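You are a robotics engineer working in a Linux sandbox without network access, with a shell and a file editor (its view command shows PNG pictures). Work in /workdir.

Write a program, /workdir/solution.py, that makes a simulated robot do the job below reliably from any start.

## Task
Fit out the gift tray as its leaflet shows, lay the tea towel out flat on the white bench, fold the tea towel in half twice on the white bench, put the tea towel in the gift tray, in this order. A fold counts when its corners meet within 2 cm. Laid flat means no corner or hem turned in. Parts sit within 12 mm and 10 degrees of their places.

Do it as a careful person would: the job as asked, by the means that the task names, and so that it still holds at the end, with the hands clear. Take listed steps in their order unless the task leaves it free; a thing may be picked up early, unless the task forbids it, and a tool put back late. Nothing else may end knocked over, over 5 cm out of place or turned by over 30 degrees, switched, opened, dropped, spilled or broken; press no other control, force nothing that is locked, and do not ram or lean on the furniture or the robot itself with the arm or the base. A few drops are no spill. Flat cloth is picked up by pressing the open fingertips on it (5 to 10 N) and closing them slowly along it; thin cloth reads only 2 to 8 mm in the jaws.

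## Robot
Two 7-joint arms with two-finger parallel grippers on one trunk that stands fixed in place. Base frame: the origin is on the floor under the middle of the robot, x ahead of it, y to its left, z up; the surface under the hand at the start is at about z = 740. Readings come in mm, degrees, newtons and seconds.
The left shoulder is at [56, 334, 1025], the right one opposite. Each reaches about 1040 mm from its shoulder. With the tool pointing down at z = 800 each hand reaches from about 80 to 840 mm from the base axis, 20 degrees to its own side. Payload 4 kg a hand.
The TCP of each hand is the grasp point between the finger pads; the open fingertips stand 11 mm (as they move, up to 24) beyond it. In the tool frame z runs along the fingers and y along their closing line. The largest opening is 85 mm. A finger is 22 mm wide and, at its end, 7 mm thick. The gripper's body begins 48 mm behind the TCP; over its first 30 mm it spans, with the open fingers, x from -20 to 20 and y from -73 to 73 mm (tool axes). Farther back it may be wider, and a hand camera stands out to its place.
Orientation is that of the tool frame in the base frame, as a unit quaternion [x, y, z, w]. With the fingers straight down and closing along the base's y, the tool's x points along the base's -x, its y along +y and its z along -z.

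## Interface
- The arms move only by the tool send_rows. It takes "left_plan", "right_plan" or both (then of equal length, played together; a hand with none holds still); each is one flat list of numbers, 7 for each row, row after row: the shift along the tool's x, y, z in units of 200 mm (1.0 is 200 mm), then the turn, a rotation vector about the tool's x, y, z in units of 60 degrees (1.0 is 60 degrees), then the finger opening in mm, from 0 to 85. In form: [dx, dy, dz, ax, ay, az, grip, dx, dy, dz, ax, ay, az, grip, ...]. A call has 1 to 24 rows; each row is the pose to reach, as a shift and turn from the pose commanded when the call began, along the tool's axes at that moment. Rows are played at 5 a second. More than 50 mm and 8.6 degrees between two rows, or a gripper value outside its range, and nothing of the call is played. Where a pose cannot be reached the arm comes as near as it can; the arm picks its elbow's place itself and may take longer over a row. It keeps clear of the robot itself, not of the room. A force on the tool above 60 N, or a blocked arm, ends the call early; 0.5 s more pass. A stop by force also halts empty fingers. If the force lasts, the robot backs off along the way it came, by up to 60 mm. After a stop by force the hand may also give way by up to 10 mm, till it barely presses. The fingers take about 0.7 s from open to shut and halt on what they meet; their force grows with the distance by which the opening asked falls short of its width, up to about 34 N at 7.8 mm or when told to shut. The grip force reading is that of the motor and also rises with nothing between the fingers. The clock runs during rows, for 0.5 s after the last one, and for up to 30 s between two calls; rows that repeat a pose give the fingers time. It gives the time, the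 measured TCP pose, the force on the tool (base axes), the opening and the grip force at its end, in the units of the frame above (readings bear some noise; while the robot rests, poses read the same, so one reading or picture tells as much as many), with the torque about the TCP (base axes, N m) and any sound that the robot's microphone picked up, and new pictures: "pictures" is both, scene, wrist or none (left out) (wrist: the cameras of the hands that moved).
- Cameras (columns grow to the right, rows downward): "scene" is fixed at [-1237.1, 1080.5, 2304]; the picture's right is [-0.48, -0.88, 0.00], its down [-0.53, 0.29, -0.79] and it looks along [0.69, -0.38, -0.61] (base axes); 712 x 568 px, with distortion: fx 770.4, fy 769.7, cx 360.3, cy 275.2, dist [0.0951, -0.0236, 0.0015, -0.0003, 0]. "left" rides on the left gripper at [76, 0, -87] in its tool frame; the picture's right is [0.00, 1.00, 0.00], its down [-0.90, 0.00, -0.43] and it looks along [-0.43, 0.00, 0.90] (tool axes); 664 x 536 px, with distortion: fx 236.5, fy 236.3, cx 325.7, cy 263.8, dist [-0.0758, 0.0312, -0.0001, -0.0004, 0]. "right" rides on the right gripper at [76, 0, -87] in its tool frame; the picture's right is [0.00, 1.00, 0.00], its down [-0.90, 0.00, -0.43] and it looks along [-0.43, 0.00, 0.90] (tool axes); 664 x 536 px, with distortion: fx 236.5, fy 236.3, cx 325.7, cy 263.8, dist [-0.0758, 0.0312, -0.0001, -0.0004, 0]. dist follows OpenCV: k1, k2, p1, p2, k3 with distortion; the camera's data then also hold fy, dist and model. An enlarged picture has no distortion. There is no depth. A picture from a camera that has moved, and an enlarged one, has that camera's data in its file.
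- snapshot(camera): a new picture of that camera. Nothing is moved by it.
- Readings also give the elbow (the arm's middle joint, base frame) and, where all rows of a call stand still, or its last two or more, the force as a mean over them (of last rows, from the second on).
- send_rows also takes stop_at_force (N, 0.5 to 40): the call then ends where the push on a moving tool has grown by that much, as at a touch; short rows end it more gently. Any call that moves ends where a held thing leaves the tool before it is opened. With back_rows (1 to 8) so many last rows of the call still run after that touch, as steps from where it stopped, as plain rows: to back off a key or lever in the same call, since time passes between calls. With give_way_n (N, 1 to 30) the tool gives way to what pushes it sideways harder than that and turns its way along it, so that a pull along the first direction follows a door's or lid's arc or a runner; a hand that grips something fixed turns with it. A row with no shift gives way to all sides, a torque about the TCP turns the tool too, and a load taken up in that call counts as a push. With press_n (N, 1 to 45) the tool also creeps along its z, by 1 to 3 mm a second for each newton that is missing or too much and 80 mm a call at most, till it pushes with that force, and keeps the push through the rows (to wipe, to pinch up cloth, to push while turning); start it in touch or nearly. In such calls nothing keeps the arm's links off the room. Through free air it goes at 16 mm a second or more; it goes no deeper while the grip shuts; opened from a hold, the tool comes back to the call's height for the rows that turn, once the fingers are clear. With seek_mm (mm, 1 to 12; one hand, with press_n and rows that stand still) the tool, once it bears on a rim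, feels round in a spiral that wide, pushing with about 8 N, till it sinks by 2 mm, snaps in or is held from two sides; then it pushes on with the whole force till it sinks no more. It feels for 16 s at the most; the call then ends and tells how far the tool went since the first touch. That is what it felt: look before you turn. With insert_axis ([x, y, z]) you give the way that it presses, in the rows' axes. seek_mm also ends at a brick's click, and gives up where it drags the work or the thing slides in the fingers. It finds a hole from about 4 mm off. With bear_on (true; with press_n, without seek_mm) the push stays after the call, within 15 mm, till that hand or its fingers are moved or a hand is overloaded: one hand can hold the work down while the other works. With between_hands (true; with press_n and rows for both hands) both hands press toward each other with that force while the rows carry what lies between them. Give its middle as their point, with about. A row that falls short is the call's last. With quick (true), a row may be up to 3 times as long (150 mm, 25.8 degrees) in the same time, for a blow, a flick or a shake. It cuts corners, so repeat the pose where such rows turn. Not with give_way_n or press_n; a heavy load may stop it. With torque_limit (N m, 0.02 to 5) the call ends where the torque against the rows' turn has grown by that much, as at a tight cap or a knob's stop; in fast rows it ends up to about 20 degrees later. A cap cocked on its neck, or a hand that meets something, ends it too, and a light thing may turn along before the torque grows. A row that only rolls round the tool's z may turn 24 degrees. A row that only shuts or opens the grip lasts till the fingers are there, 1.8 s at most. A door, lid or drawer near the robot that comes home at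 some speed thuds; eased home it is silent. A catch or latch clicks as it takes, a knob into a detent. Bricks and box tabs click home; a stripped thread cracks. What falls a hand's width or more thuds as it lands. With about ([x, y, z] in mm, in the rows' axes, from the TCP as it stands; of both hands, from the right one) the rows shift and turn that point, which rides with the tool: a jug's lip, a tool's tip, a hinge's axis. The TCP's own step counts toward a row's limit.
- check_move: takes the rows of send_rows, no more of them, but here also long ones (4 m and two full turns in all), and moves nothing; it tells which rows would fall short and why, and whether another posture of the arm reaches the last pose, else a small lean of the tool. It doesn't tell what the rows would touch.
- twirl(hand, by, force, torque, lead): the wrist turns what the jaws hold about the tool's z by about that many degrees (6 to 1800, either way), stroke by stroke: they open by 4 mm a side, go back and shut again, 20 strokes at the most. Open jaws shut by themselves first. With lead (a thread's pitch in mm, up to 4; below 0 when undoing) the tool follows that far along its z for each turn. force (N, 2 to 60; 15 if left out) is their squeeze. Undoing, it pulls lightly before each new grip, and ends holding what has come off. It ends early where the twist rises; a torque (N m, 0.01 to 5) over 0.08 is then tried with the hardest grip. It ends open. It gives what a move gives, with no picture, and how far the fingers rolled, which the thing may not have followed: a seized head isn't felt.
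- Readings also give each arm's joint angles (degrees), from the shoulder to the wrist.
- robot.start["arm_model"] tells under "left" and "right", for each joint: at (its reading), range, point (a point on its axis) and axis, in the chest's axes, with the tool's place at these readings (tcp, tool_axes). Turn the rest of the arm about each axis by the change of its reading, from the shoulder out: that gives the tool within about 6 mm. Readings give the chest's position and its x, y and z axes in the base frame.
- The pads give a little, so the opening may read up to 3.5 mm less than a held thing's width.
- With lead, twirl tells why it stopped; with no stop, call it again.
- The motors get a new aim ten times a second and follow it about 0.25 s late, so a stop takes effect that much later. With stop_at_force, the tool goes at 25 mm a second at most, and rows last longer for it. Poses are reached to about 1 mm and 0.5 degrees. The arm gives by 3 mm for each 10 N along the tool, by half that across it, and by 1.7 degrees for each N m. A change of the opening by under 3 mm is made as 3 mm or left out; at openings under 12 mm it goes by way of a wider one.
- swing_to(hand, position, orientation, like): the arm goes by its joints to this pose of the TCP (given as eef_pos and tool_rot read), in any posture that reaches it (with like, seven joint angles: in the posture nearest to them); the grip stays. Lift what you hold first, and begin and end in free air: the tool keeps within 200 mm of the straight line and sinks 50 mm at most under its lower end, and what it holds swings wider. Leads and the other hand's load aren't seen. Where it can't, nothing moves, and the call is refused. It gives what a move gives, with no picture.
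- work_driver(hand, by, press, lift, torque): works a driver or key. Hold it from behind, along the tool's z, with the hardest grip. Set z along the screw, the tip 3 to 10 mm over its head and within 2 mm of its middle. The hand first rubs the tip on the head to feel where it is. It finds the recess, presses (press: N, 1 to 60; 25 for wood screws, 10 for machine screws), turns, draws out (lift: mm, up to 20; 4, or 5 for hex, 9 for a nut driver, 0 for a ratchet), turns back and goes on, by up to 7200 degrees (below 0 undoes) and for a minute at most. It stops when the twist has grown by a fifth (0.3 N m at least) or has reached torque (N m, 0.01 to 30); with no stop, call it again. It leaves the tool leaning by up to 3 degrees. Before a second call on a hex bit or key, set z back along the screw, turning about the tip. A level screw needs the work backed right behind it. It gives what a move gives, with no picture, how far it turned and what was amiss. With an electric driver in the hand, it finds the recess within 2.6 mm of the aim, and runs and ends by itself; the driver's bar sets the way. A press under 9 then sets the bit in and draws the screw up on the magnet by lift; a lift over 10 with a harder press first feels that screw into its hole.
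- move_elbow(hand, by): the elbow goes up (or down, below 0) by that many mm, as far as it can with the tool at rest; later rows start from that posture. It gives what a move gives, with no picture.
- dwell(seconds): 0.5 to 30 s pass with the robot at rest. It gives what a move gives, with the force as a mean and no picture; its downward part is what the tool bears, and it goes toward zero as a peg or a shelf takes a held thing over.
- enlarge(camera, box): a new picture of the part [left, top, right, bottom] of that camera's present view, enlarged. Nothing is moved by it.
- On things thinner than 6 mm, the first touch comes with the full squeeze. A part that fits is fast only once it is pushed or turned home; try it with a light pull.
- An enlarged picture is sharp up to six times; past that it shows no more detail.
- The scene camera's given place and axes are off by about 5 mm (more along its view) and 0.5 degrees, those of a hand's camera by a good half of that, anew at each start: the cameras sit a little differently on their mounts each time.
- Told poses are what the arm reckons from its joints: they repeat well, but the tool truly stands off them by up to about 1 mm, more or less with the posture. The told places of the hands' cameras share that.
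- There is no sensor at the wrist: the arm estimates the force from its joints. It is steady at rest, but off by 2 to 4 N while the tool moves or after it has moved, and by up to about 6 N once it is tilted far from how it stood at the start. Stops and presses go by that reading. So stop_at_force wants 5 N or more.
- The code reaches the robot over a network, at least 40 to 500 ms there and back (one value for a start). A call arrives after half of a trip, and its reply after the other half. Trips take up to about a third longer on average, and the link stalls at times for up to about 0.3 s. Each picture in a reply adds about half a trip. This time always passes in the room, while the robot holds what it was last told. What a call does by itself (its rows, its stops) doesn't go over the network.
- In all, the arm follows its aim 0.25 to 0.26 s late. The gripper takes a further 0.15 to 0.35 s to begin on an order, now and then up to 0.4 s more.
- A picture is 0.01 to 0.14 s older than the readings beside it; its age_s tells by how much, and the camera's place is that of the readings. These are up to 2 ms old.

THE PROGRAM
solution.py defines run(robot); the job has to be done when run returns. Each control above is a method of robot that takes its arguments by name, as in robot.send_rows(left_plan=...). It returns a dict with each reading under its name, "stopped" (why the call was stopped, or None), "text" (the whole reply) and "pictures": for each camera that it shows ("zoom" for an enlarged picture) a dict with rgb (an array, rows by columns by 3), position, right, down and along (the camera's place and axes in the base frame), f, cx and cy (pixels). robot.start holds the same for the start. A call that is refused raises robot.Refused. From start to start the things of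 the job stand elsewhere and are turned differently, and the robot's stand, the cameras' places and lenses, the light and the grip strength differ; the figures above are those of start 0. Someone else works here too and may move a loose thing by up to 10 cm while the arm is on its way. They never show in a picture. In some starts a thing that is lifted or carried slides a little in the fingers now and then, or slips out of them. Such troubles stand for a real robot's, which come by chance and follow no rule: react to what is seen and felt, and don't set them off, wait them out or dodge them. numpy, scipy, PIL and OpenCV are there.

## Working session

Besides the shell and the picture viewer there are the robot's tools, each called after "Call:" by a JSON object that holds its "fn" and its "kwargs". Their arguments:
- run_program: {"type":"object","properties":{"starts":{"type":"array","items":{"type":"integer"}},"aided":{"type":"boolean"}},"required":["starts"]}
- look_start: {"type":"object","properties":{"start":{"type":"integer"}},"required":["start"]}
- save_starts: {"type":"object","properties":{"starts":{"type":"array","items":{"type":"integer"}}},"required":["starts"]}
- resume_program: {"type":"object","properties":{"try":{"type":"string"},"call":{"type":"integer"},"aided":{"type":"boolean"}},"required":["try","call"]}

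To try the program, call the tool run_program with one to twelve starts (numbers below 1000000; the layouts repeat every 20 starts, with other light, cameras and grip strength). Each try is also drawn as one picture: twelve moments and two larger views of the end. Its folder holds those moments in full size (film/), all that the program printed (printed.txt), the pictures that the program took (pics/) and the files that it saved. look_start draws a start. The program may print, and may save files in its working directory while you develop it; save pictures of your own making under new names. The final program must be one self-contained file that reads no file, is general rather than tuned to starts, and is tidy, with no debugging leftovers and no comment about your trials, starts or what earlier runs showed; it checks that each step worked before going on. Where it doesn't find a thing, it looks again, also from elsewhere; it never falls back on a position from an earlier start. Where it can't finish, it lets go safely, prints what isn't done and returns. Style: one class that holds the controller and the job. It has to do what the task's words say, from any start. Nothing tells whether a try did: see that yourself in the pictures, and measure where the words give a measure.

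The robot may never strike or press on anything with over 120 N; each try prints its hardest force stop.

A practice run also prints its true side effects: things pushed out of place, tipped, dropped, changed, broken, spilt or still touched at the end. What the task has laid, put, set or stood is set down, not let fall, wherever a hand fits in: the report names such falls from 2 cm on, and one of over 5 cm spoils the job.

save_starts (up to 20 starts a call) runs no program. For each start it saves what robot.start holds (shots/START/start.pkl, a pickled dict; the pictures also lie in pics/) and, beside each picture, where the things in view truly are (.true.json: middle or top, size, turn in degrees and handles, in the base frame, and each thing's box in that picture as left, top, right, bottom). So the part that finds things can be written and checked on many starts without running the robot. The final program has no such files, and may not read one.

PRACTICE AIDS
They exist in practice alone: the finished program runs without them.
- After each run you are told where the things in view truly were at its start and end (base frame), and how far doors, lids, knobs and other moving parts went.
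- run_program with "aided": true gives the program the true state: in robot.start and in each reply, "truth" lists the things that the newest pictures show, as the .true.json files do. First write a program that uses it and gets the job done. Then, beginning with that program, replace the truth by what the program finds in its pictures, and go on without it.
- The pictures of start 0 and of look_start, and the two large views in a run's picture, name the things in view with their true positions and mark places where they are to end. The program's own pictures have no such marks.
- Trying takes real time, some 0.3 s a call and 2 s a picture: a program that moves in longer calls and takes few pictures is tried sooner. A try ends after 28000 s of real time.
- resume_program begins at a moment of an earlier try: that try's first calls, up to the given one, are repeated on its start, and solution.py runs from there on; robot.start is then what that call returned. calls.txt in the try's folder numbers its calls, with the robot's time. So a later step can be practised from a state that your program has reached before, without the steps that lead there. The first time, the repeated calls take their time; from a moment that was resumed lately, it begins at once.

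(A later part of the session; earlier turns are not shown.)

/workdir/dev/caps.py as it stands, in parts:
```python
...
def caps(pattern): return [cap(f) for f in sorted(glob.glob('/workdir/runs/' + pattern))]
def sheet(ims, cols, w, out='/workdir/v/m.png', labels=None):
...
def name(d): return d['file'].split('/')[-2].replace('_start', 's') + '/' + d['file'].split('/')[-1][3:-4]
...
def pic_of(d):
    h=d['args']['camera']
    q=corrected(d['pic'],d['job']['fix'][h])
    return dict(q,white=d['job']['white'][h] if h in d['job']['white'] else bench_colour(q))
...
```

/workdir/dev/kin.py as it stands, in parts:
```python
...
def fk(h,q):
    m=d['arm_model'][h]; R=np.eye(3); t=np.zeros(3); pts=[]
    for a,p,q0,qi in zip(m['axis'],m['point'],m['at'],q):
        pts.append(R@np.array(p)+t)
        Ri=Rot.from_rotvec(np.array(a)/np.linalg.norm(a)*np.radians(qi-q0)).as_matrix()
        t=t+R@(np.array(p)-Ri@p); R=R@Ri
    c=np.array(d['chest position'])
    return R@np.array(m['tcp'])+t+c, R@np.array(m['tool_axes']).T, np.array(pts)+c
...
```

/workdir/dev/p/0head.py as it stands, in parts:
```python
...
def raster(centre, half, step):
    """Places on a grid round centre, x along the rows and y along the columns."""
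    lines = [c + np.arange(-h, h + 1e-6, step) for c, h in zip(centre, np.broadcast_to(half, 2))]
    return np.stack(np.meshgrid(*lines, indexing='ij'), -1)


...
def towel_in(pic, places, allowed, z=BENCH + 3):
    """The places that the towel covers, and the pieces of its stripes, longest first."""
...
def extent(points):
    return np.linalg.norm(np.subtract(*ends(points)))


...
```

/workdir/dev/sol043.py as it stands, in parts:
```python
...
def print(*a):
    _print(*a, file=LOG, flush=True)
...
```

```bash
cd /workdir/dev; cat p/2tray.py
```

```text
    # The tray and its parts

    def in_tray(self, x, y, z):
        return vec(self.tray + x * heading(self.skew) + y * heading(self.skew + 90), z)

    def survey(self):
        """Finds the tray, and with it the errors of the hands' cameras."""
        self.move({hand: [self.shifted(hand, vec(min(0, 430 - self.at[hand][0]), 0, max(0, 1080 - self.at[hand][2])))]
                   for hand in HANDS})
        self.swing('right', *PARKED['right'])
        self.swing('left', *camera_pose((480, 150), 1200, 180))
        self.search_tray()
        self.park('left')
        self.view(self.tray + (60, 0), 1130, hand='right')
        for hand in ('right', 'left'):
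            views = [self.view(self.tray - 35 * heading(yaw), 1075, yaw, VIEW, hand) for yaw in (270, 180, 90)]
            fix, centre, angle, count = calibrate(views, self.tray, self.skew)
            if count > 45:
                self.fix[hand], self.tray, self.skew = fix, centre, angle
            if hand == 'right':
                self.park(hand)

    def park(self, hand):
        here = self.tip(hand)
        self.go(hand, self.shifted(hand, UP * max(0, 900 - here[2])), (*PARKED[hand], 85))

    def search_tray(self):
        for place in ((480, 60), (520, -120), (450, 300)):
            pic, places = self.view(place, 1200), raster((450, place[1] - 50), (300, 450), 4)
            contrast, centre, angle = best_rectangle(beige(tints(pic, places, RIM - 4, 0.6)), places,
                                                     (TRAY + 6, TRAY + 6), range(-40, 45, 5), 24, 2)
            if contrast > 0.5:
                self.tray, self.skew = centre, angle
                return
        raise Stuck("the gift tray wasn't found")

    def rim_seen(self, pic):
        """Measures the tray anew; tells whether it is in the picture."""
        centre, angle, points = fit_rim(pic, self.tray, self.skew, False)
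        seen = np.bincount(points[:, 2].astype(int) % 2, minlength=2).min() > 2
        if seen:
            self.tray, self.skew = centre, angle
        return seen

    def view_tray(self):
        for yaw in (180, 150, 210):
            pic = self.view(self.in_tray(30, 40, 0)[:2], 1075, yaw + self.skew, VIEW)
            if self.rim_seen(pic):
                return pic
            self.search_tray()
        raise Stuck("the gift tray's rim can't be measured")

    def overviews(self):
        """Wide pictures of the bench, the parts' side first, each with the places in it that a hand can get at."""
        for dx, dy in ((90, 680), (40, 250), (10, 560), (40, 800), (60, 0)):
            place = self.tray + (dx, dy)
            places = raster((self.tray[0] + 50, place[1]), (270, 390), 3)
            yield self.view(place, 1200), places, self.clear_of_leaflet(places)

    def clear_of_leaflet(self, places):
        x, y = np.moveaxis(places - self.tray, -1, 0)
        return (x < 90) | (y > 640) | (np.maximum(np.abs(x), np.abs(y)) < TRAY / 2 + 10)

    def carry(self, z, x, y):
        """Lifts the left hand's load to z and takes it over that place of the tray; tells whether it is still held."""
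        here, goal = self.tip('left'), self.in_tray(x, y, z)
        way = [self.shifted('left', UP * 25), self.shifted('left', UP * (z - here[2]))]
        if here[1] > goal[1] + 300:
            way.append(pose((max(goal[0], 420), here[1] - 100, z), 180 + self.skew))
            way.append(pose((max(goal[0], 420), goal[1] + 200, z), 180 + self.skew))
        return self.go('left', *way, pose(goal, 180 + self.skew), rest=1) and self.width('left') > 1

    def find_divider(self):
        for pic, places, allowed in self.overviews():
            contrast, centre, angle = best_rectangle(purple(tints(pic, places, PART_TOP - 7, 0.6)) & allowed, places, (255, 8),
                                                     range(-90, 90, 3), 10, 10)
            for _ in range(2 * (contrast > 0.45)):
                pic = self.view(centre - 35 * heading(180 + angle), 1075, 180 + angle, VIEW)
                guess, (centre, angle, length) = centre, fit_divider(pic, centre, angle)
                if abs(length - DIVIDER) < 10 and np.linalg.norm(centre - guess) < 15:
                    return centre, wrapped(angle, 0, 180)
        raise Stuck("the divider wasn't found standing")

    def take(self, top, axes, depth, opening, thickness):
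        """Grips the thing whose top has that middle; tells whether it is in the fingers."""
        grasp = top + (depth - TIP) * axes[:, 2]
        self.go('left', (grasp - 45 * axes[:, 2], axes, opening), rest=2)
        if self.go('left', (grasp, axes), step=15, rest=1, stop_at_force=12):
            self.play({'left': [self.shifted('left', 0, max(0, thickness - 10))] * 3})
            if abs(self.width('left') - thickness) < 2.5:
                return True
        self.let_go('left', opening)
        return False

    def divider_seated(self):
        slot = self.in_tray(0, SLOT, 0)[:2]
        centre, angle, length = fit_divider(self.view_tray(), slot, self.skew)
        return length > 230 and abs((centre - slot) @ heading(self.skew + 90)) < 6 and abs(angle - self.skew) < 3

    def seat_divider(self, offset):
        """Presses the divider, held that far from its middle, down lightly and jiggles it into its slots."""
        yaw = 180 + self.skew
        middle, k = self.in_tray(offset, SLOT, 800), np.arange(10)
        self.go('left', pose(middle, yaw), rest=2)
        self.play({'left': [self.shifted('left', 0)] * 6}, press_n=6)
        for size in (1, 1.7, 2.4, 3, 3, 4, 5, 6):
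            if self.tip('left')[2] < 775 or self.width('left') < 1:
                break
            k += 10
            waves = size * np.sin(2 * np.pi * k[:, None] / (10, 6, 14))
            self.play({'left': [(vec(middle[:2] + wave[:2], self.at['left'][2]), downward(yaw + 0.3 * wave[2]), 0)
                                for wave in waves]}, press_n=6)
        self.play({'left': [self.shifted('left', 0)] * 4}, press_n=10)

    def fit_in_divider(self):
        for offset in (0, 45, -45, 20, 75, -75):
            centre, angle = self.find_divider()
            if not self.take(vec(centre + offset * heading(angle), PART_TOP), downward(180 + angle), 17, 13, 3):
                continue
            if self.carry(850, offset, SLOT):
                self.rim_seen(self.picture('left', WIDE))
                self.seat_divider(offset)
            self.let_go('left', 16)
            if self.divider_seated():
                return
        raise Stuck("the divider isn't in its slots")

    def measure_box(self, colour, centre, angle):
        """Looks closely at a box: the middle and the axes of its lid, or None."""
        best = (0.0, None)
        for turn in (0, 25, -25):
            yaw = wrapped(angle + turn, 180, 180)
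            pic = self.view(centre + turn * heading(yaw + 90), 960, yaw, CLOSE)
            places = raster(centre, 130, 2)
            contrast, centre, angle = spot_box(pic, colour, places, PART_TOP, self.clear_of_leaflet(places))
            if contrast < 0.3 and turn:
                break
            middle, axes, share = fit_lid(pic, centre, angle, (BOXES[colour][0], BOX_WIDTH), PART_TOP)
            if contrast > 0.3 and share > best[0] and axes[2, 2] > 0.75:
                best = (share, (middle, axes))
            if best[0] > 0.75:
                break
        return best[1]

    def find_box(self, colour):
        for pic, places, allowed in self.overviews():
            contrast, centre, angle = spot_box(pic, colour, places, PART_TOP, allowed)
            lid = contrast > 0.22 and self.measure_box(colour, centre, angle)
            if lid:
                return lid
        raise Stuck(f"the {colour} box wasn't found")

    def box_seated(self, colour):
        """Looks whether the box is at its place, and feels with a light press whether it is all the way down."""
        pic = self.view_tray()
        goal = self.in_tray(BOXES[colour][1], BOX_ROW, PART_TOP)
        contrast, centre, angle = spot_box(pic, colour, raster(goal[:2], 90, 2), PART_TOP)
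        if contrast < 0.2 or np.linalg.norm(centre - goal[:2]) > 11:
            return False
        self.go('left', (*pose(goal + 40 * UP, 180 + self.skew), 0), rest=2)
        self.go('left', pose(goal + UP, 180 + self.skew), step=12, stop_at_force=12)
        return self.tip('left')[2] < PART_TOP + 4

    def lower_box(self, colour):
        """Lowers the held box where the bay has most room for it and slides it to its place."""
        _, place, entry = BOXES[colour]
        yaw = 180 + self.skew
        for dx, dy in ((0, 0), (-4, -1), (4, -1), (0, -3), (-8, 0), (8, 0)):
            self.go('left', pose(self.in_tray(entry[0] + dx, entry[1] + dy, 828), yaw), rest=1)
            if self.go('left', pose(self.in_tray(entry[0] + dx, entry[1] + dy, 788), yaw), step=12, stop_at_force=12):
                return self.go('left', pose(self.in_tray(entry[0] + dx, BOX_ROW, 788), yaw),
                               pose(self.in_tray(place, BOX_ROW, 788), yaw), step=10)
            self.go('left', self.shifted('left', UP * (830 - self.tip('left')[2])))
        self.go('left', pose(self.in_tray(0, -40, 830), yaw))
        self.go('left', pose(self.in_tray(0, -40, 774), yaw), step=12, stop_at_force=12)

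    def fit_in_box(self, colour):
        for _ in range(6):
            middle, lid = self.find_box(colour)
            yaw = wrapped(bearing(lid[:, 0]), 180, 180)
            lean = np.degrees(np.arcsin(-lid[:2, 2] @ heading(yaw)))
            beside_divider = np.linalg.norm((middle - self.in_tray(0, BOX_ROW, 0))[:2] / (150, 30)) < 1
            if beside_divider and middle[2] < PART_TOP + 5:
                return self.box_seated(colour)
            depth = min(13, middle[2] - PART_TOP) if beside_divider else 13
            roll = np.degrees(np.arcsin(lid[:2, 2] @ heading(yaw + 90)))
            if not self.take(middle, downward(yaw, lean * (abs(lean) > 3.5), roll * (abs(roll) > 10)), depth, 62, BOX_WIDTH):
                continue
            if self.carry(855, *BOXES[colour][2]):
                self.rim_seen(self.picture('left', WIDE))
                self.lower_box(colour)
            self.let_go('left', 56)
            if self.box_seated(colour):
                return True
        return False
```

```bash
cd /workdir/dev; cat p/3towel.py
```

```text
    # The towel's room on the bench

    def spot(self, x, y, height=0.0):
        """A place given from the bench's near edge and from the tray's side."""
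        return vec(self.edge + x, self.side + y, BENCH + height)

    def over(self, hand):
        return self.tip(hand) - self.spot(0, 0)

    def depth(self, y):
        """How far it is from the near edge to the leaflet's foot."""
        return np.polyval(self.foot, np.clip(y, 20, 370))

    def measure_bench(self):
        """Finds the tray's side, the bench's near edge and the parts board."""
        self.view_tray()
        self.side = max(self.in_tray(x, TRAY / 2 + 3, 0)[1] for x in (-TRAY / 2, TRAY / 2))
        pic = self.view((self.tray[0], self.side + 300), 1200)
        places = raster((self.tray[0] - 150, self.side + 220), (170, 200), 1)
        lightness = np.median(np.nan_to_num(tints(pic, places, BENCH)[..., 2], nan=-2), axis=1)
        self.edge = places[np.argmax(lightness > np.percentile(lightness, 70) - 0.25), 0, 0]
        places = raster(self.spot(200, 450)[:2], (170, 200), 2)
        tint = tints(pic, places, BENCH + 6, 1)
        board = ndimage.binary_opening((tint[..., 2] < -0.55) & (tint[..., 0] < 0) & (tint[..., 1] > 0.02), iterations=3)
        self.board = places[board][:, 1].min(initial=self.side + 500) - self.side
        self.foot = vec(0, 365)

    def measure_leaflet(self, pic, cloth):
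        """Finds the line where the leaflet meets the bench, beside what the towel hides of it."""
        places = raster(self.spot(330, 190)[:2], (130, 200), 2)
        groove = ndimage.gaussian_filter1d(tints(pic, places, BENCH)[..., 2], 1.0, axis=0, order=2)
        hidden = cKDTree(cloth).query(places, distance_upper_bound=10)[0] < 10
        slants, lines = straight_edge(np.where(hidden, 0.1, np.nan_to_num(groove).clip(0, 0.012) / 0.012))
        best = np.argmax(lines.max(1))
        row = np.argmax(lines[best] > 0.7 * lines.max())
        if lines.max() > 0.35:
            self.foot = vec(slants[best], 200 + 2 * row - 190 * slants[best])

    def look(self, hand='left', leaflet=False):
        """Looks down on the bench for the towel: the places that it covers and its stripes."""
        if hand == 'left' and not self.holding('right'):
            self.park('right')
        for x, y, z in ((235, 225, 1180), (200, 150, 1200)):
            pic = self.view(self.spot(x, y - 70 * (hand == 'right'))[:2], z - 40 * (hand == 'right'), 180, BROAD, hand)
            places = raster(self.spot(210, 300)[:2], (210, 297), 1.5)
            for again in (True, False)[not leaflet:]:
                cloth, stripes = towel_in(pic, places, places[..., 0] < self.edge + self.depth(places[..., 1] - self.side) + 4)
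                if again and len(cloth):
                    self.measure_leaflet(pic, cloth)
            if len(cloth):
                return cloth, stripes
        raise Stuck("the tea towel isn't on the bench")

    def clear(self, at, axes, opening):
        """Whether the hand has its fingertips over the bench and keeps off the tray, the leaflet and the parts board."""
        x, y, z = (at + hull(opening) @ axes.T - self.spot(0, 0)).T
        tray = (y < 0) & (np.abs(x + self.edge - self.tray[0]) < TRAY / 2 + 12)
        tops = np.max([50 * tray, 2 * (x - self.depth(y)), 10 * (y > self.board - 2), 28 * (y > self.board + 25)], axis=0)
        return x[:4].min() > -6 and not np.any((tops > 0) & (z < tops))

    # Handling cloth

    def holding(self, hand):
        return self.grip[hand] == 0 and self.width(hand) > 0.8

    def hold(self, ways, **options):
        """Takes the cloth through each hand's (x, y, height, yaw[, roll]) waypoints."""
        arrived = self.move({hand: [reaching(hand, self.spot(*point[:3]), *point[3:]) for point in way]
                             for hand, way in ways.items()}, **options)
        if not arrived or not all(map(self.holding, ways)):
            raise Stuck("the tea towel was lost on the way")

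    def touching(self, hand, place, yaws, opening=46):
        """Pose with both open fingertips just over place, leaning as little as arm and room allow; None if there is none."""
        for yaw in yaws:
            for lean in sorted(range(-34, 35, 2), key=abs):
                at, axes = pose(vec(place, BENCH + 2 + 11 * abs(heading(lean)[1])), yaw, lean)
                if strain(hand, at, axes, 704) < 2 and abs(twist(hand, at, axes)) < 135 and self.clear(at, axes, opening):
                    return at, axes, opening

    def at_corner(self, hand, corner, opening=46):
        """Pose for pinching up a corner with the fingers closing along its first hem, or None."""
        point, closing, ridge = corner
        yaw = wrapped(ridge, 180 + bearing(point - SHOULDER[hand][:2]), 180)
        for inset in opening / 2 + vec(13, 23, 33):
            touch = self.touching(hand, point + inset * heading(closing) + STRIPE * heading(ridge), (yaw, yaw + 180), opening)
            if touch:
                return touch

    def pinch(self, poses):
        """Pinches up the cloth under each hand's pose; tells whether all hands hold it."""
        if not all(poses.values()):
            raise Stuck("the tea towel lies out of reach")
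        if self.move({hand: [(at + 75 * UP, axes, opening), (at - 6 * axes[:, 2], axes)] for hand, (at, axes, opening) in poses.items()}):
            self.play({hand: [self.shifted(hand, 0, poses[hand][2] * share) for share in (1, 1, 1, 1, 0.75, 0.5, 0.25, 0, 0)]
                       for hand in poses}, press_n=7)
        self.yaw.update({hand: bearing(self.axes[hand][:, 1]) - 90 for hand in poses})
        return all(map(self.holding, poses))

    def pinch_corners(self, corners):
        for opening in (46, 58):
            if self.pinch({hand: self.at_corner(hand, corner, opening) for hand, corner in corners.items()}):
                return
            corners = {hand: corner for hand, corner in corners.items() if not self.holding(hand)}
            self.release(*corners)
        raise Stuck("a corner of the tea towel wasn't pinched up")

    def release(self, *hands, opening=36):
        self.move({hand: [self.shifted(hand, 0, opening)] * 2 + [self.shifted(hand, 15 * UP), self.shifted(hand, 90 * UP)]
                   for hand in hands})

    def put_down(self):
        """Sets down on the bench whatever the hands still hold, and takes them away."""
        self.move({hand: [self.shifted(hand, UP * max(0, 120 - self.over(hand)[2]), 0 if self.holding(hand) else 36)] for hand in HANDS})
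        hands = [hand for hand in HANDS if self.holding(hand)]
        for hand in HANDS:
            if hand not in hands and self.axes[hand][2, 2] > -0.4:
                self.go(hand, self.shifted(hand, 150 * UP))
                self.swing(hand, *self.abreast(hand, 270))
            if hand not in hands and (hand == 'right' or hands):
                self.park(hand)
        if hands:
            ys = {'left': min(330, 100 + self.apart()), 'right': 100} if len(hands) > 1 else {'left': 260, 'right': 180}
            self.move({hand: [reaching(hand, self.spot(170, ys[hand], height), 180) for height in (380, 30)] for hand in hands})
            self.release(*hands)

    def apart(self):
        return np.linalg.norm(self.tip('left') - self.tip('right'))

    def stretch(self, most):
        """Draws the hands apart till the cloth between them is taut; tells how far apart they may be."""
        middle, line = (self.tip('left') + self.tip('right')) / 2, unit(self.tip('left') - self.tip('right'))
        pulls, span = [], self.apart()
        while True:
            pulls.append((vec(self.reply['right_wrist_force']) - self.reply['left_wrist_force']) @ line / 2)
            if pulls[-1] - min(pulls) > 2.7 or span > most or not all(map(self.holding, HANDS)):
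                return span - 7
            span += 8
            self.move({hand: [self.shifted(hand, middle + SIDE[hand] * span / 2 * line - self.tip(hand))] for hand in HANDS}, rest=1)

    def draw_pair(self, way, y, span, **options):
        """Takes the middle of the line between the hands through (x, height) waypoints."""
        self.hold({hand: [(x, y + SIDE[hand] * span / 2, height, self.yaw[hand]) for x, height in way] for hand in HANDS}, **options)

    def settle(self):
        self.read(self.robot.dwell(seconds=1.5))

    # Getting hold of a long hem

    def abreast(self, hand, out=140):
        return reaching(hand, vec(480, 275 + SIDE[hand] * out, 1280), FACING[hand])

    def lift_heap(self, cloth, stripes):
        """Pinches up with the left hand the sharpest corner that it can get at, or else any part of the towel."""
        corners = [(point, *hems[::order]) for point, *hems in tips(cloth, stripes) for order in (1, -1)
                   if point[0] < self.edge + self.depth(point[1] - self.side) - 25]
        inner = cloth[np.argsort(np.linalg.norm(cloth - self.spot(165, 230)[:2], axis=1))[::300]]
        corners += [(point - (STRIPE, 30), 90, 0) for point in inner]
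        self.pinch_corners({'left': next((corner for corner in corners if self.at_corner('left', corner)), corners[0])})
        self.hold({'left': [(*self.over('left')[:2], 100, self.yaw['left'])]})
        self.go('left', self.abreast('left'))

    def lowest_point(self, holder):
        """Brings the hanging towel's lowest point to the height of the other hand's camera and finds it from two sides."""
        hand, (place, _, way, _) = OTHER[holder], HANGING[holder]
        eyes, points, aside = [], [], 55
        for _ in range(9):
            self.go(hand, level(vec(place + aside * heading(way + 90), EYE - CAMERA[0]), way, 280 + CAMERA[2]), rest=2)
            if not self.holding(holder):
                break
            pic = self.picture(hand)
            point = hanging_tip(pic, place, way)
            rise = min(-80 if point is None else 45 if point[2] < EYE + 8 else EYE + 32 - point[2], HIGHEST - self.tip(holder)[2])
            if point is None or abs(rise) > 24 and not points:
                eyes, points = [], []
                self.go(holder, self.shifted(holder, rise * UP), step=25)
                continue
            eyes, points, aside = eyes[-1:] + [pic['position']], points[-1:] + [point], -aside
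            if len(points) == 2 and np.linalg.norm(crossing(eyes, points)[:2] - place) < 170:
                return crossing(eyes, points)
        raise Stuck("the hanging tea towel's lowest corner wasn't seen")

    def take_lowest(self, holder, height):
        """Lets the towel hang from one hand and grips its lowest corner with the other; tells how far down that was."""
        hand, (place, holding, way, reaching_for) = OTHER[holder], HANGING[holder]
        self.go(hand, (*self.abreast(hand, 270), 85))
        self.swing(hand, *level(vec(place, 1090), way, 200), reaching_for)
        yaw = 180 + bearing(place - SHOULDER[holder][:2]) - 90 * SIDE[holder]
        self.swing(holder, *pose(vec(place, height), yaw, 0, 75 * SIDE[holder]), holding)
        self.settle()
        for _ in range(3):
            corner = self.lowest_point(holder) + 20 * UP
            self.go(hand, level(corner - 55 * UP, way, 60), level(corner - 30 * UP, way, 10), level(corner, way, -4), step=25, rest=1)
            self.play({hand: [self.shifted(hand, 0, 0)] * 5})
            if self.holding(hand):
                length = np.linalg.norm(self.at['left'] - self.at['right'])
                self.move({hand: [self.abreast(hand)] for hand in HANDS})
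                return length
            self.go(hand, self.shifted(hand, -60 * UP, 85))
        raise Stuck("the hanging tea towel's lowest corner wasn't gripped")

    def take_diagonal(self):
        """Goes hand after hand to the lowest corner till the hands hold opposite corners; tells how far these are apart."""
        holder = 'left'
        for count in range(5):
            length = self.take_lowest(holder, HIGHEST if count else 1450)
            if not all(map(self.holding, HANDS)):
                break
            if count and length > 445 - 10 * count:
                return length
            self.play({holder: [self.shifted(holder, 0, 60)] * 4})
            holder = OTHER[holder]
        raise Stuck("opposite corners of the tea towel weren't found")

    def stripe_at(self, hand):
        """How long a piece of stripe shows beside the corner in that hand."""
        places = raster(self.tip(hand)[:2] + (90, -110 * SIDE[hand]), 100, 1.5)
        return max(map(extent, towel_in(self.picture(hand), places, True, BENCH + 20)[1]), default=0)

    def take_hem(self, span):
        """Lays the towel down doubled along its diagonal; keeps the end that the upper long hem leads to and takes its other end."""
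        far, self.yaw = min(325, self.depth(200), self.depth(370)) - 25, dict(FACING)
        self.draw_pair([(far, 310)], 35 + span / 2, span - 10, rest=2)
        span = self.stretch(500)
        self.draw_pair([(far, 262), (far - 60, 232), (45, 60)], 35 + span / 2, span, step=28)
        self.move({hand: [pose(self.spot(30, 35 + span * (hand == 'left'), 50), FACING[hand], -25)] for hand in HANDS}, rest=2)
        keeper = max(HANDS, key=self.stripe_at)
        hand = OTHER[keeper]
        self.hold({'left': [(25, 35 + span, 36, FACING['left'])], 'right': [(25, 35, 14, FACING['right'])]})
        self.release(hand)
        self.pinch_corners({hand: outermost(*self.look(hand, leaflet=True), 30 * SIDE[hand])})
        return keeper

    # Laying the towel out

    def lay_by_hem(self, way, keeper=None):
        """Lets the towel hang from its held hem and lays it down, away from the robot (way 1) or toward it (-1)."""
        room, middle = min(self.depth(0), self.depth(TOWEL[1])), min(self.board + 19, 500) / 2 + 15 * SIDE.get(keeper, 0)
        turn = 90 - bearing(self.tip('left') - self.tip('right'))
        lifts = {hand: (*self.over(hand)[:2], 70, self.yaw[hand]) for hand in HANDS}
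        self.yaw = {hand: FACING[hand] if hand == keeper else self.yaw[hand] + turn for hand in HANDS}
        start, span = -16 if way > 0 else min(room, 335) - 10, min(self.apart() - 5, 395)
        self.hold({hand: [lifts[hand], (170, middle + SIDE[hand] * span / 2, 375, self.yaw[hand])] for hand in HANDS}, rest=2)
        span = self.stretch(420)
        self.draw_pair([(start, 340)], middle, span, step=28)
        self.settle()
        if way > 0:
            # The free hem goes down past the bench's edge, so that it is drawn up onto the bench and can't turn in.
            end = min(room - 6, 335) - STRIPE
            self.draw_pair([(start, 255), (start + 70, 240), (end - 25, 45), (end, 24)], middle, span, step=28)
        else:
            end = 10 if keeper else 25
            self.draw_pair([(start - 10, 317), (start - 95, 270), (end + 25, 45), (end, 24)], middle, span, step=28)
        poses = {hand: self.touching(hand, self.tip(hand)[:2] - (0, 9 * SIDE[hand]), [self.yaw[hand]], 40) for hand in HANDS}
        if not keeper and all(poses.values()) and self.move({hand: [(at - 3 * axes[:, 2], axes)] for hand, (at, axes, _) in poses.items()}):
            self.play({hand: [self.shifted(hand, vec(0, SIDE[hand] * out, 0), opening)
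                              for opening, out in ((0, 0), (0, 0), (14, 0), (28, 4), (42, 10), (42, 18), (42, 24), (42, 26))]
                       for hand in HANDS}, press_n=4)
        self.release(*HANDS, opening=42)

    def spread(self):
        """Lays the towel out flat; gives its stripes."""
        lays = 0
        for count in range(16):
            cloth, stripes = self.look(leaflet=count < 2)
            hems = sorted((stripe for stripe in stripes[:2] if extent(stripe) > 280), key=lambda stripe: flaw(cloth, stripe))
            if len(hems) == 2 and flaw(cloth, hems[1]) < 8 and lies_square(hems):
                return hems
            try:
                for hem in hems * (lays < 4):
                    corners, beyond = hem_corners(cloth, hem)
                    if flaw(cloth, hem) < 30 and all(self.at_corner(hand, corners[hand]) for hand in HANDS):
                        lays += 1
                        self.pinch_corners(corners)
                        self.lay_by_hem(-1 if beyond else 1)
                        break
                else:
                    lays = 0
                    self.lift_heap(cloth, stripes)
                    self.lay_by_hem(-1, self.take_hem(self.take_diagonal()))
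            except Stuck as trouble:
                self.note(trouble)
                self.put_down()
        raise Stuck("the tea towel isn't laid flat")

    # Folding the towel and putting it away

    def folded(self, size):
        """Looks at the folded towel; gives the places that it covers."""
        cloth, _ = self.look()
        excess = oblong(cloth)[1] - size
        if excess.max() > 13 or excess.min() < -20:
            raise Stuck("the tea towel's corners don't meet")
        return cloth

    def fold_once(self, hems):
        """Lifts the flat towel by the middles of its long hems and lays it down doubled."""
        points = np.array([ends(hem) for hem in sorted(hems, key=lambda hem: -hem[:, 0].mean())])
        middles, turn = points.mean(1), bearing((points[:, 0] - points[:, 1]).sum(0)) - 90
        if not self.pinch({hand: self.touching(hand, middle, turn + vec(180, 195, 205)) for hand, middle in zip(HANDS, middles)}):
            raise Stuck("the tea towel's hems weren't pinched up")
        (x, y), span = middles.mean(0) - self.spot(0, 0)[:2], np.linalg.norm(middles[0] - middles[1])
        way = [(y, 60), (275, 245), (235, 200), (85, 60), (60, 12)]
        self.hold({hand: [(x - 12 + SIDE[hand] * span / 2, y, z, self.yaw[hand] - turn) for y, z in way] for hand in HANDS}, step=25)
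        self.move({hand: [self.shifted(hand, 0, 18), self.shifted(hand, vec(0, -10, 15)), self.shifted(hand, vec(0, -12, 110))]
                   for hand in HANDS})
        return self.folded((TOWEL[0], TOWEL[1] / 2))

    def fold_again(self, cloth):
        """Lifts the doubled towel by its middle line and lays it down with the new fold toward the tray."""
        middle, _, turn, _ = oblong(cloth)
        if not self.pinch({hand: self.touching(hand, middle + SIDE[hand] * 82.5 * heading(turn + 90), [270 + turn]) for hand in HANDS}):
            raise Stuck("the doubled tea towel wasn't pinched up")
        start, tray = vec(middle - self.spot(0, 0)[:2], turn), self.tray[0] - self.edge
        way = [(*(start + share * ((tray, 100, -90) - start)), 190, 0) for share in np.linspace(0, 1, 7)]
        way += [(tray, y, -90, z, 45) for y, z in ((380, 160), (380, 160), (260, 115), (180, 55), (130, 12))]
        self.hold({hand: [(*(vec(x, y) + SIDE[hand] * 84 * heading(turn + 90)), z, 270 + turn, roll) for x, y, turn, z, roll in way]
                   for hand in HANDS}, step=25, rest=1)
        self.back_out(20, 8, 30)
        return self.folded((TOWEL[1] / 2, TOWEL[0] / 2))

    def back_out(self, opening, rise, back):
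        self.move({hand: [self.shifted(hand, rise * UP, opening), self.shifted(hand, rise * UP - back * self.axes[hand][:, 2]),
                          self.shifted(hand, 60 * UP - 60 * self.axes[hand][:, 2])] for hand in HANDS})

    def stow(self, cloth):
        """Scoops the folded towel up by its last fold and lays it in the tray's wide bay."""
        middle, size, turn, _ = oblong(cloth)
        folds = {hand: middle + SIDE[hand] * 82 * heading(turn) - size[1] / 2 * heading(turn + 90) for hand in HANDS}

        def scoop(*steps):
            return {hand: [scooping(hand, vec(folds[hand] + (0, y), BENCH + z), opening) for y, z, opening in steps] for hand in HANDS}
        self.move(scoop((-12, 110, 46), (-12, 50, 46)), rest=1)
        self.move(scoop((-12, 1, 46)), step=15, rest=1)
        self.move(scoop((35, 0.5, 46)), step=10, rest=1)
        self.play(scoop(*[(35, 1, opening) for opening in (36, 26, 16, 0, 0)]))
        ways = {}
        for hand in HANDS:
            x, y = folds[hand] - self.spot(0, 0)[:2]
            ways[hand] = [(x, y + 60, 70, 180, 35), (x, y + 60, 205, 180, 10)]
            for y, z, roll in ((175, 205, 10), (90, 170, 10), (-10, 110, 15), (-60, 65, 20), (-98, 22, 20)):
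                ways[hand].append((*(self.in_tray(SIDE[hand] * 83, y, BENCH + z) - self.spot(0, 0)), 180 + self.skew, roll))
        self.hold(ways, step=25, rest=1)
        self.back_out(18, 4, 25)
```

```bash
cd /workdir; sed -n '/^FLAT/,$p' runs/049_start14/log.txt | head -40 | cut -c1-230; echo; sed -n '/^FLAT/,$p' runs/049_start9/log.txt | head -14| cut -c1-230; grep -h '^bench' runs/049_start*/log.txt
```

```text
FLAT foot [  8.  394.8]
#257   pinch l [320,248] y179 l0 w3.2 r [46,247] y178 l0 w2.8
#263 t606 lookl [318,223] a1 ['214/214', '209/219'] | 0.5 [[328,251,3],[325,235,1],[10,231,1],[17,243,3]] [16,14,311,315,318,308]
FOLD1
#265   pinch l [166,219] y270 l0 w4.8 r [170,55] y270 l0 w2.8
   #269 stopped: in row 4 (right hand): the held thing left the tool
   #270 short right [318.  11. 936.] for [ 420. -340. 1024.] [ 45.  15.  17. 128. -68.  39.  27.]
#272 t635 lookl [222,163] a0 ['216/212'] | 0.26 [[308,264,1],[297,273,2],[294,277,3],[304,269,6]] [14,13,8,5,19,9]
FOLD2
   #278 short left [ 460. -181.  838.] for [ 457. -231.  785.] [ 52.  64. -17.  40.  25.  84. -66.]
   #278 short right [ 296. -196.  829.] for [ 299. -235.  784.] [ 39.  23.  36. 140. -54.  37.  44.]
#278 !! the tea towel was lost on the way
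   #279 short left [ 458. -180.  870.] for [ 460. -181.  883.] [ 51.  61. -20.  42.  28.  85. -67.]
   #279 short right [ 300. -198.  880.] for [ 296. -196.  883.] [ -1.  14. -12. 132. -23.  40.   6.]
   #280 short left [357. 261. 796.] for [351. 270. 794.] [ -0.  28. -16. 132.  19.  21. -32.]
   #280 short right [347. 121. 798.] for [351. 105. 794.] [ 48.  46. -15.  88.  14.  46. -67.]
   #281 short left [358. 258. 800.] for [357. 261. 886.] [  1.  28. -16. 131.  18.  23. -32.]
   #281 short right [344. 130. 801.] for [347. 121. 888.] [ 49.  46. -15.  87.  14.  46. -66.]
#283 t666 lookl [100,197] a0 [] | 0.14 [[220,264,1],[171,281,1],[166,282,1],[143,291,1]] [51,24,81,5,56,29]
   #284 short left [ 382.  220. 1087.] for [381. 135. 772.] [ -3.  12. -27.  88.   5.  90. -23.]
#284   pinch l [197,215] y178 l7 w46.4
   #286 short left [ 382.  200. 1098.] for [385. 140. 772.] [  0.  11. -28.  86.   6.  90. -18.]
#286   pinch l [198,196] y170 l6 w58.4
#287 !! a corner of the tea towel wasn't pinched up

FLAT foot [ 14.  347.4]
   #255 short left [502. 392. 853.] for [508. 392. 772.] [-37.  41. -46. 101.  35.  55. -21.]
   #255 short right [244. 325. 866.] for [220. 403. 773.] [ 93.  56.  20.  58.   8.  60. -76.]
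#255   pinch l [319,234] y177 l0 w46.0 r [71,169] y190 l24 w46.4
#255 !! the tea towel's hems weren't pinched up
#260 t587 lookl [308,436] a-2 ['429/7', '428/3'] | 0.99 [[349,447,5],[336,19,1],[20,30,1],[48,462,1]] [428,432,301,316,531,528]
FLAT foot [ 14.  347.4]
   #261 short left [496. 393. 867.] for [508. 392. 772.] [-38.  40. -48. 100.  34.  57. -20.]
   #261 short right [244. 320. 862.] for [220. 402. 773.] [ 93.  55.  19.  60.   9.  59. -76.]
#261   pinch l [312,234] y177 l1 w46.4 r [71,164] y190 l24 w46.4
#261 !! the tea towel's hems weren't pinched up
#266 t601 lookl [308,437] a-3 ['429/6', '428/3'] | 0.99 [[349,447,5],[336,19,1],[20,30,1],[48,462,1]] [428,432,301,316,531,528]
FLAT foot [ 14.  347.4]
   #267 short left [496. 392. 867.] for [508. 392. 772.] [-38.  40. -48. 100.  34.  57. -20.]
bench 230 57 484.0
bench 231 6 476.0
bench 181 5 496.0
bench 233 7 486.0
bench 182 7 474.0
bench 182 105 477.99999999999994
bench 181 105 466.0
bench 282 55 476.0
bench 182 155 474.0
bench 181 6 484.0
bench 232 4 472.0
bench 182 157 466.0
```

```bash
cd /workdir; for s in 6 17 25 14 9; do echo == $s; sed -n '/^END/,$p' runs/049_start$s/log.txt | grep -B1 -A4 '^FLAT' | cut -c1-200; done; cat dev/t34.py | head -40; cat dev/kin.py
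```

```text
== 6
#183 t401 lookl [309,450] a1 ['427/1', '423/5'] | 0.99 [[28,29,2],[22,455,1],[337,463,1],[341,32,1]] [426,431,313,315,532,529]
FLAT foot [-28.  441.2]
#185   pinch l [319,247] y181 l1 w2.9 r [42,244] y181 l0 w3.2
#191 t430 lookl [318,238] a0 ['213/215', '212/216'] | 0.5 [[11,237,1],[16,245,1],[330,244,1],[328,236,1]] [9,8,317,314,319,312]
#191 !! the tea towel's corners don't meet
#196 t437 lookl [316,238] a0 ['214/214', '212/216'] | 0.5 [[11,237,1],[16,245,1],[330,244,1],[328,236,1]] [9,8,317,314,319,312]
--
#307 t712 lookl [308,429] a-0 ['424/4', '424/4'] | 0.97 [[333,27,1],[337,453,3],[23,461,1],[26,32,1]] [426,429,307,314,533,523]
FLAT foot [-28.  441.2]
#309   pinch l [318,238] y180 l0 w2.9 r [42,249] y180 l0 w2.9
#314 t737 lookl [324,176] a0 [] | 0.31 [[335,121,6],[325,137,5],[17,191,1],[24,170,1]] [18,22,314,312,325,302]
#314 !! the tea towel's corners don't meet
#321 t758 lookl [133,159] a32 [] | 0.13 [[159,129,1],[196,166,1],[104,207,2],[120,173,1]] [52,37,58,100,95,76]
== 17
#423 t824 lookl [312,430] a0 ['430/0', '427/1'] | 1.0 [[25,39,1],[30,471,7],[339,472,6],[338,38,2]] [432,434,313,309,534,531]
FLAT foot [ 23.  362.3]
#425   pinch l [322,256] y179 l0 w2.5 r [49,257] y178 l0 w2.8
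#431 t853 lookl [317,213] a-9 ['215/213'] | 0.4 [[68,213,1],[78,223,10],[386,170,8],[382,165,1]] [16,9,317,312,320,309]
FOLD1
   #432 stopped: in row 14 (left hand): the arm was blocked (arm near the other arm)
== 25
#261 t599 lookl [309,430] a-2 ['426/2', '424/4'] | 0.99 [[34,461,1],[24,31,4],[333,18,3],[345,450,7]] [430,432,311,309,534,527]
FLAT foot [ 14.  401.4]
#263   pinch l [323,233] y178 l0 w2.9 r [48,247] y178 l0 w2.9
#269 t631 lookl [318,237] a0 ['211/217', '205/223'] | 0.5 [[12,240,2],[19,237,1],[333,234,1],[325,248,6]] [7,16,313,314,321,306]
#269 !! the tea towel's corners don't meet
#274 t639 lookl [318,237] a0 ['211/217', '207/221'] | 0.5 [[12,240,2],[19,237,1],[333,234,1],[325,248,6]] [7,16,313,314,321,306]
--
#438 t1034 lookl [309,431] a-1 ['432/5', '426/2'] | 0.98 [[42,470,1],[30,40,1],[340,29,4],[343,452,14]] [430,423,301,310,532,517]
FLAT foot [ 14.  399.4]
#440   pinch l [325,243] y178 l0 w2.9 r [52,253] y178 l0 w2.9
#446 t1066 lookl [319,225] a0 ['216/212', '214/214'] | 0.51 [[16,250,1],[21,233,5],[338,224,2],[323,248,11]] [18,29,307,317,323,302]
FOLD1
#448   pinch l [173,221] y270 l0 w3.1 r [171,57] y270 l0 w2.9
== 14
#255 t577 lookl [307,429] a0 ['424/4', '421/7'] | 0.97 [[341,461,3],[335,42,1],[29,31,1],[29,458,2]] [419,427,312,306,531,516]
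FLAT foot [  8.  394.8]
#257   pinch l [320,248] y179 l0 w3.2 r [46,247] y178 l0 w2.8
#263 t606 lookl [318,223] a1 ['214/214', '209/219'] | 0.5 [[328,251,3],[325,235,1],[10,231,1],[17,243,3]] [16,14,311,315,318,308]
FOLD1
#265   pinch l [166,219] y270 l0 w4.8 r [170,55] y270 l0 w2.8
== 9
#254 t572 lookl [308,435] a-3 ['428/7', '428/3'] | 0.99 [[349,447,5],[336,19,1],[20,30,1],[48,462,1]] [428,432,301,316,531,528]
FLAT foot [ 14.  347.4]
   #255 short left [502. 392. 853.] for [508. 392. 772.] [-37.  41. -46. 101.  35.  55. -21.]
   #255 short right [244. 325. 866.] for [220. 403. 773.] [ 93.  56.  20.  58.   8.  60. -76.]
#255   pinch l [319,234] y177 l0 w46.0 r [71,169] y190 l24 w46.4
#255 !! the tea towel's hems weren't pinched up
#260 t587 lookl [308,436] a-2 ['429/7', '428/3'] | 0.99 [[349,447,5],[336,19,1],[20,30,1],[48,462,1]] [428,432,301,316,531,528]
FLAT foot [ 14.  347.4]
   #261 short left [496. 393. 867.] for [508. 392. 772.] [-38.  40. -48. 100.  34.  57. -20.]
   #261 short right [244. 320. 862.] for [220. 402. 773.] [ 93.  55.  19.  60.   9.  59. -76.]
#261   pinch l [312,234] y177 l1 w46.4 r [71,164] y190 l24 w46.4
#261 !! the tea towel's hems weren't pinched up
#266 t601 lookl [308,437] a-3 ['429/6', '428/3'] | 0.99 [[349,447,5],[336,19,1],[20,30,1],[48,462,1]] [428,432,301,316,531,528]
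FLAT foot [ 14.  347.4]
   #267 short left [496. 392. 867.] for [508. 392. 772.] [-38.  40. -48. 100.  34.  57. -20.]
   #267 short right [244. 320. 864.] for [220. 402. 773.] [ 92.  55.  18.  60.  10.  59. -77.]
#267   pinch l [312,234] y177 l1 w46.4 r [71,164] y190 l24 w46.4
#267 !! the tea towel's hems weren't pinched up
from kin import *
exec(open('p/0head.py').read())
np.set_printoptions(precision=0,suppress=True,linewidth=200)
LIM=np.array([175,126,175,145,175,117,175])
def ik(h,at,R,like,w=0.002):
    like=np.array(like,float)
    def e(q):
        p,A,_=fk(h,q); return np.r_[(p-at)/3,Rot.from_matrix(A.T@R).as_rotvec(degrees=True),w*(q-like)]
    lo=-LIM.astype(float); lo[3]=2
    r=least_squares(e,np.clip(like,lo+1,LIM-1),bounds=(lo,LIM)); p,A,pts=fk(h,r.x)
    return r.x,round(np.linalg.norm(r.fun[:6]),1),pts[3]
def level(at,way): return vec(at),downward(180+way,-90)
if __name__=='__main__':
  for h,place,way in (('left',vec(520,330),55),('right',vec(520,200),-65)):
    o='right' if h=='left' else 'left'; b=bearing(place-SHOULDER[h][:2])
    print('holder',h,b)
    for roll in (65,75,85):
      for z in (1525,1400,1300):
        for like in ([[-50,25,-70,70,30,60,60],[0,0,0,60,0,50,90]] if h=='left' else [[b,10,0,50,0,50,90],[b-30,20,-40,50,0,50,90]]):
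            print('  ',roll,z,*ik(h,*pose(vec(place,z),180+b-SIDE[h]*90,0,SIDE[h]*roll),like))
    print('grabber',o)
    for nm,at in (('lookL',vec(place-193*heading(way)+55*heading(way+90),929)),('lookR',vec(place-193*heading(way)-55*heading(way+90),929)),('above',vec(place-193*heading(way),1050)),('grab',vec(place,1060)),('near',vec(place-100*heading(way),1060)),('far',vec(place+100*heading(way),1060))):
        for like in ([[55,50,0,130,0,-90,0]] if o=='right' else [[-50,50,0,100,-100,90,0],[-70,70,-60,100,-50,60,0],[-70,70,-60,100,50,-60,0],[-50,50,0,100,100,-90,0]]):
            print('  ',nm,at,*ik(o,*level(at,way),like))
import numpy as np, pickle
from scipy.spatial.transform import Rotation as Rot
from scipy.optimize import least_squares
d=pickle.load(open('/workdir/shots/0/start.pkl','rb'))
def fk(h,q):
    m=d['arm_model'][h]; R=np.eye(3); t=np.zeros(3); pts=[]
    for a,p,q0,qi in zip(m['axis'],m['point'],m['at'],q):
        pts.append(R@np.array(p)+t)
        Ri=Rot.from_rotvec(np.array(a)/np.linalg.norm(a)*np.radians(qi-q0)).as_matrix()
        t=t+R@(np.array(p)-Ri@p); R=R@Ri
    c=np.array(d['chest position'])
    return R@np.array(m['tcp'])+t+c, R@np.array(m['tool_axes']).T, np.array(pts)+c
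if __name__=='__main__':
    np.set_printoptions(precision=2,suppress=True)
    for h in ('left','right'):
        for q in ([0,20,0,90,0,70,0],[0,20,0,90,0,70,90],[30,20,0,90,0,70,90],[0,0,0,2,0,0,0]):
            p,R,pts=fk(h,q); print(h,q,p,'x',R[:,0],'z',R[:,2]); 
        print(pts)
    print(fk('right',[-33.5, 36.1, -91.1, 117.9, 34.0, 21.6, 175.4])[2])
```

```bash
cd /workdir/dev; cat > t39.py <<'E'
from kin import *
np.set_printoptions(precision=0,suppress=True,linewidth=200)
def segs(h,q):
    p,R,pts=fk(h,q); s=np.array([60,330 if h=='left' else -330,1025.])
    return {'base':(s-[0,0,285],s),'up':(s,pts[3]),'fore':(pts[3],pts[5]),'hand':(pts[5],p-60*R[:,2])}
def sd(a,b):
    t=np.linspace(0,1,40)[:,None]; A=a[0]+t*(a[1]-a[0]);B=b[0]+t*(b[1]-b[0])
    return np.linalg.norm(A[:,None]-B,axis=-1).min()
def rep(l,r):
    L,R=segs('left',l),segs('right',r)
    print('wr',L['hand'][0],R['hand'][0],sorted([(int(sd(L[a],R[b])),a,b) for a in L for b in R])[:4])
if __name__=='__main__':
    rep([52,64,-17,40,25,84,-66],[39,23,36,140,-54,37,44])
    rep([51,61,-20,42,28,85,-67],[-1,14,-12,132,-23,40,6])
    rep([0,28,-16,132,19,21,-32],[48,46,-15,88,14,46,-67])
    rep([-3,12,-27,88,5,90,-23],[49,46,-15,87,14,46,-66])
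    rep([-37,41,-46,101,35,55,-21],[93,56,20,58,8,60,-76])
    print(fk('left',[0,0,0,0,0,0,0])[2])
E
python3 t39.py; python3 lk.py 049_start6 '(191,314)' 2; python3 lk.py 2>&1 | tail -3; cat lk.py; ls ../runs/049_start14/film | head -20
```

```text
wr [ 430. -241. 1145.] [ 313. -280. 1124.] [(124, 'fore', 'fore'), (124, 'fore', 'hand'), (125, 'hand', 'fore'), (125, 'hand', 'hand')]
wr [ 423. -233. 1173.] [ 331. -285. 1174.] [(105, 'fore', 'fore'), (105, 'fore', 'hand'), (105, 'hand', 'fore'), (105, 'hand', 'hand')]
wr [ 354.  265. 1107.] [ 346.  111. 1109.] [(141, 'hand', 'hand'), (154, 'fore', 'fore'), (154, 'fore', 'hand'), (154, 'hand', 'fore')]
wr [ 425.  207. 1390.] [ 341.  118. 1113.] [(116, 'hand', 'fore'), (116, 'hand', 'hand'), (286, 'fore', 'fore'), (302, 'fore', 'hand')]
wr [ 504.  391. 1163.] [ 118.  303. 1142.] [(67, 'up', 'hand'), (78, 'up', 'fore'), (102, 'base', 'hand'), (132, 'base', 'fore')]
[[  60.  330.  896.]
 [  60.  335. 1025.]
 [  60.  342. 1235.]
 [  60.  335. 1446.]
 [  60.  329. 1654.]
 [  60.  329. 1760.]
 [  60.  329. 1927.]]
    D=sum([caps(p+'/cap*look*') for p in sys.argv[1].split(',')],[])
                                         ~~~~~~~~^^^
IndexError: list index out of range
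import sys
from caps import *
ims=[];lab=[]
D=sum([caps(p+'/cap*look*') for p in sys.argv[1].split(',')],[])
if len(sys.argv)>2: D=eval('D'+sys.argv[2]) if sys.argv[2][0]=='[' else [d for d in D if d['call'] in eval(sys.argv[2])]
cols=int(sys.argv[3]) if len(sys.argv)>3 else 5
for d in D:
    q=pic_of(d); j=d['job']; P=raster((j["edge"]+210,j["side"]+300),(210,298),1.5)
    cl,st=towel_in(q,P,P[...,0]<j["edge"]+np.polyval(j["foot"] if j["foot"][1]!=290 else (0,400),np.clip(P[...,1]-j["side"],20,370))+4); im=ortho(q,P,743).copy()
    def px(p): return tuple(int(v) for v in np.round((p-P[0,0])/1.5)[::-1])
    if len(cl):
        m=np.zeros(P.shape[:2],bool); m[tuple(np.round((cl-P[0,0])/1.5).astype(int).T)]=1; im[m&~ndimage.binary_erosion(m)]=(255,0,0)
    for c in d['truth']['tea towel']['own_corners']: cv2.circle(im,px(vec(c[:2])),4,(0,120,255),1)
    fc=tips(cl,st) if len(cl) else []; fc=[c for c in fc if c[0][0]<j['edge']+370]
    for i,c in enumerate(fc[:4]):
        cv2.line(im,px(c[0]),px(c[0]+36*heading(c[1])),(0,200,0) if i==0 else (255,160,0),2); cv2.line(im,px(c[0]),px(c[0]+18*heading(c[2])),(0,200,0) if i==0 else (255,160,0),2)
    ims.append(im[::-1,::-1]); lab.append(name(d)[3:].split('/')[0]+' #%d '%d['call']+' '.join('%d'%flaw(cl,p) for p in st[:2] if extent(p)>380))
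sheet(ims[:30],cols,1600//cols,labels=lab)
00_0s.png
01_31s.png
02_62s.png
03_102s.png
04_130s.png
05_163s.png
06_203s.png
07_257s.png
08_327s.png
09_453s.png
10_561s.png
11_674s.png
```

View /workdir/v/m.png

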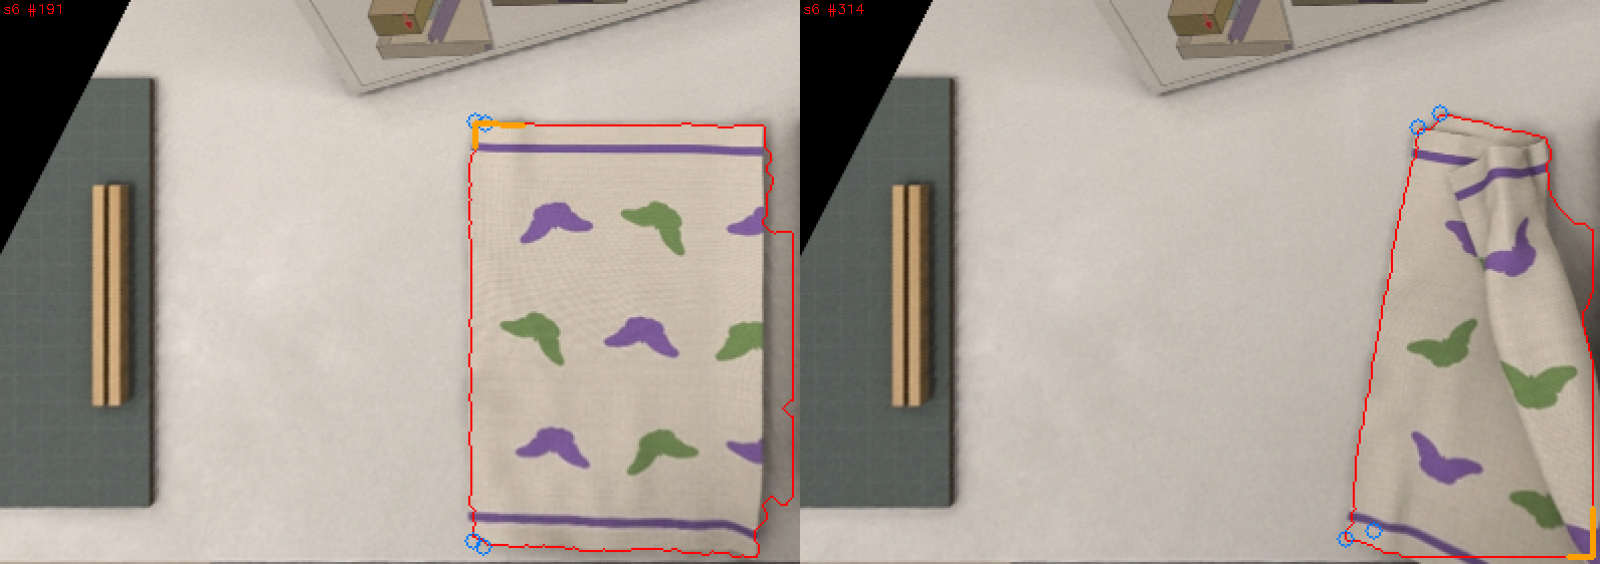

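```bash
cd /workdir/dev; cat caps.py; cat > t40.py <<'E'
from caps import *
D=[d for s in (0,2,3,6,8,9,13,14,17,18,19,25) for d in caps('049_start%d/cap*look*'%s) if d['args']['camera']=='right']
print(len(D)); ims=[];lab=[]
for d in D:
    q=pic_of(d); j=d['job']; P=raster((j["edge"]+210,j["side"]+300),(210,298),1.5)
    cl,st=towel_in(q,P,P[...,0]<j["edge"]+np.polyval(j["foot"],np.clip(P[...,1]-j["side"],20,370))+4)
    ims.append(q['rgb']); lab.append(name(d)[3:].split('/')[0]+' #%d n%d '%(d['call'],len(cl))+' '.join('%d'%extent(p) for p in st[:3]))
sheet(ims[:30],6,266,labels=lab)
E
python3 t40.py
```

```text
import pickle, glob, cv2, numpy as np
def cap(f):
    d = pickle.load(open(f, 'rb')); p = d['pic']
    p['rgb'] = cv2.imdecode(p['rgb'], cv2.IMREAD_COLOR)
    d['file'] = f
    return d
def caps(pattern): return [cap(f) for f in sorted(glob.glob('/workdir/runs/' + pattern))]
def sheet(ims, cols, w, out='/workdir/v/m.png', labels=None):
    h = int(max(w * im.shape[0] / im.shape[1] for im in ims)); tiles = []
    for i, im in enumerate(ims):
        if im.dtype != np.uint8: im = np.clip(im, 0, 255).astype(np.uint8)
        if im.ndim == 2: im = np.dstack([im] * 3)
        t = np.zeros((h, w, 3), np.uint8); r = cv2.resize(im[..., ::-1], (w, int(w * im.shape[0] / im.shape[1])), interpolation=cv2.INTER_AREA); t[:r.shape[0]] = r
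        if labels: cv2.putText(t, str(labels[i]), (3, 13), 0, 0.45, (0, 0, 255), 1)
        tiles.append(t)
    while len(tiles) % cols: tiles.append(tiles[0] * 0)
    cv2.imwrite(out, np.vstack([np.hstack(tiles[i:i + cols]) for i in range(0, len(tiles), cols)]))
def name(d): return d['file'].split('/')[-2].replace('_start', 's') + '/' + d['file'].split('/')[-1][3:-4]
exec(open('/workdir/dev/p/0head.py').read())
np.set_printoptions(precision=1,suppress=True,linewidth=250)
def pic_of(d):
    h=d['args']['camera']
    q=corrected(d['pic'],d['job']['fix'][h])
    return dict(q,white=d['job']['white'][h] if h in d['job']['white'] else bench_colour(q))
def ortho(q,P,z):
    uv=project(q,lift(P,z)).astype(np.float32); return cv2.remap(q['rgb'],uv[...,0],uv[...,1],1)
25
```

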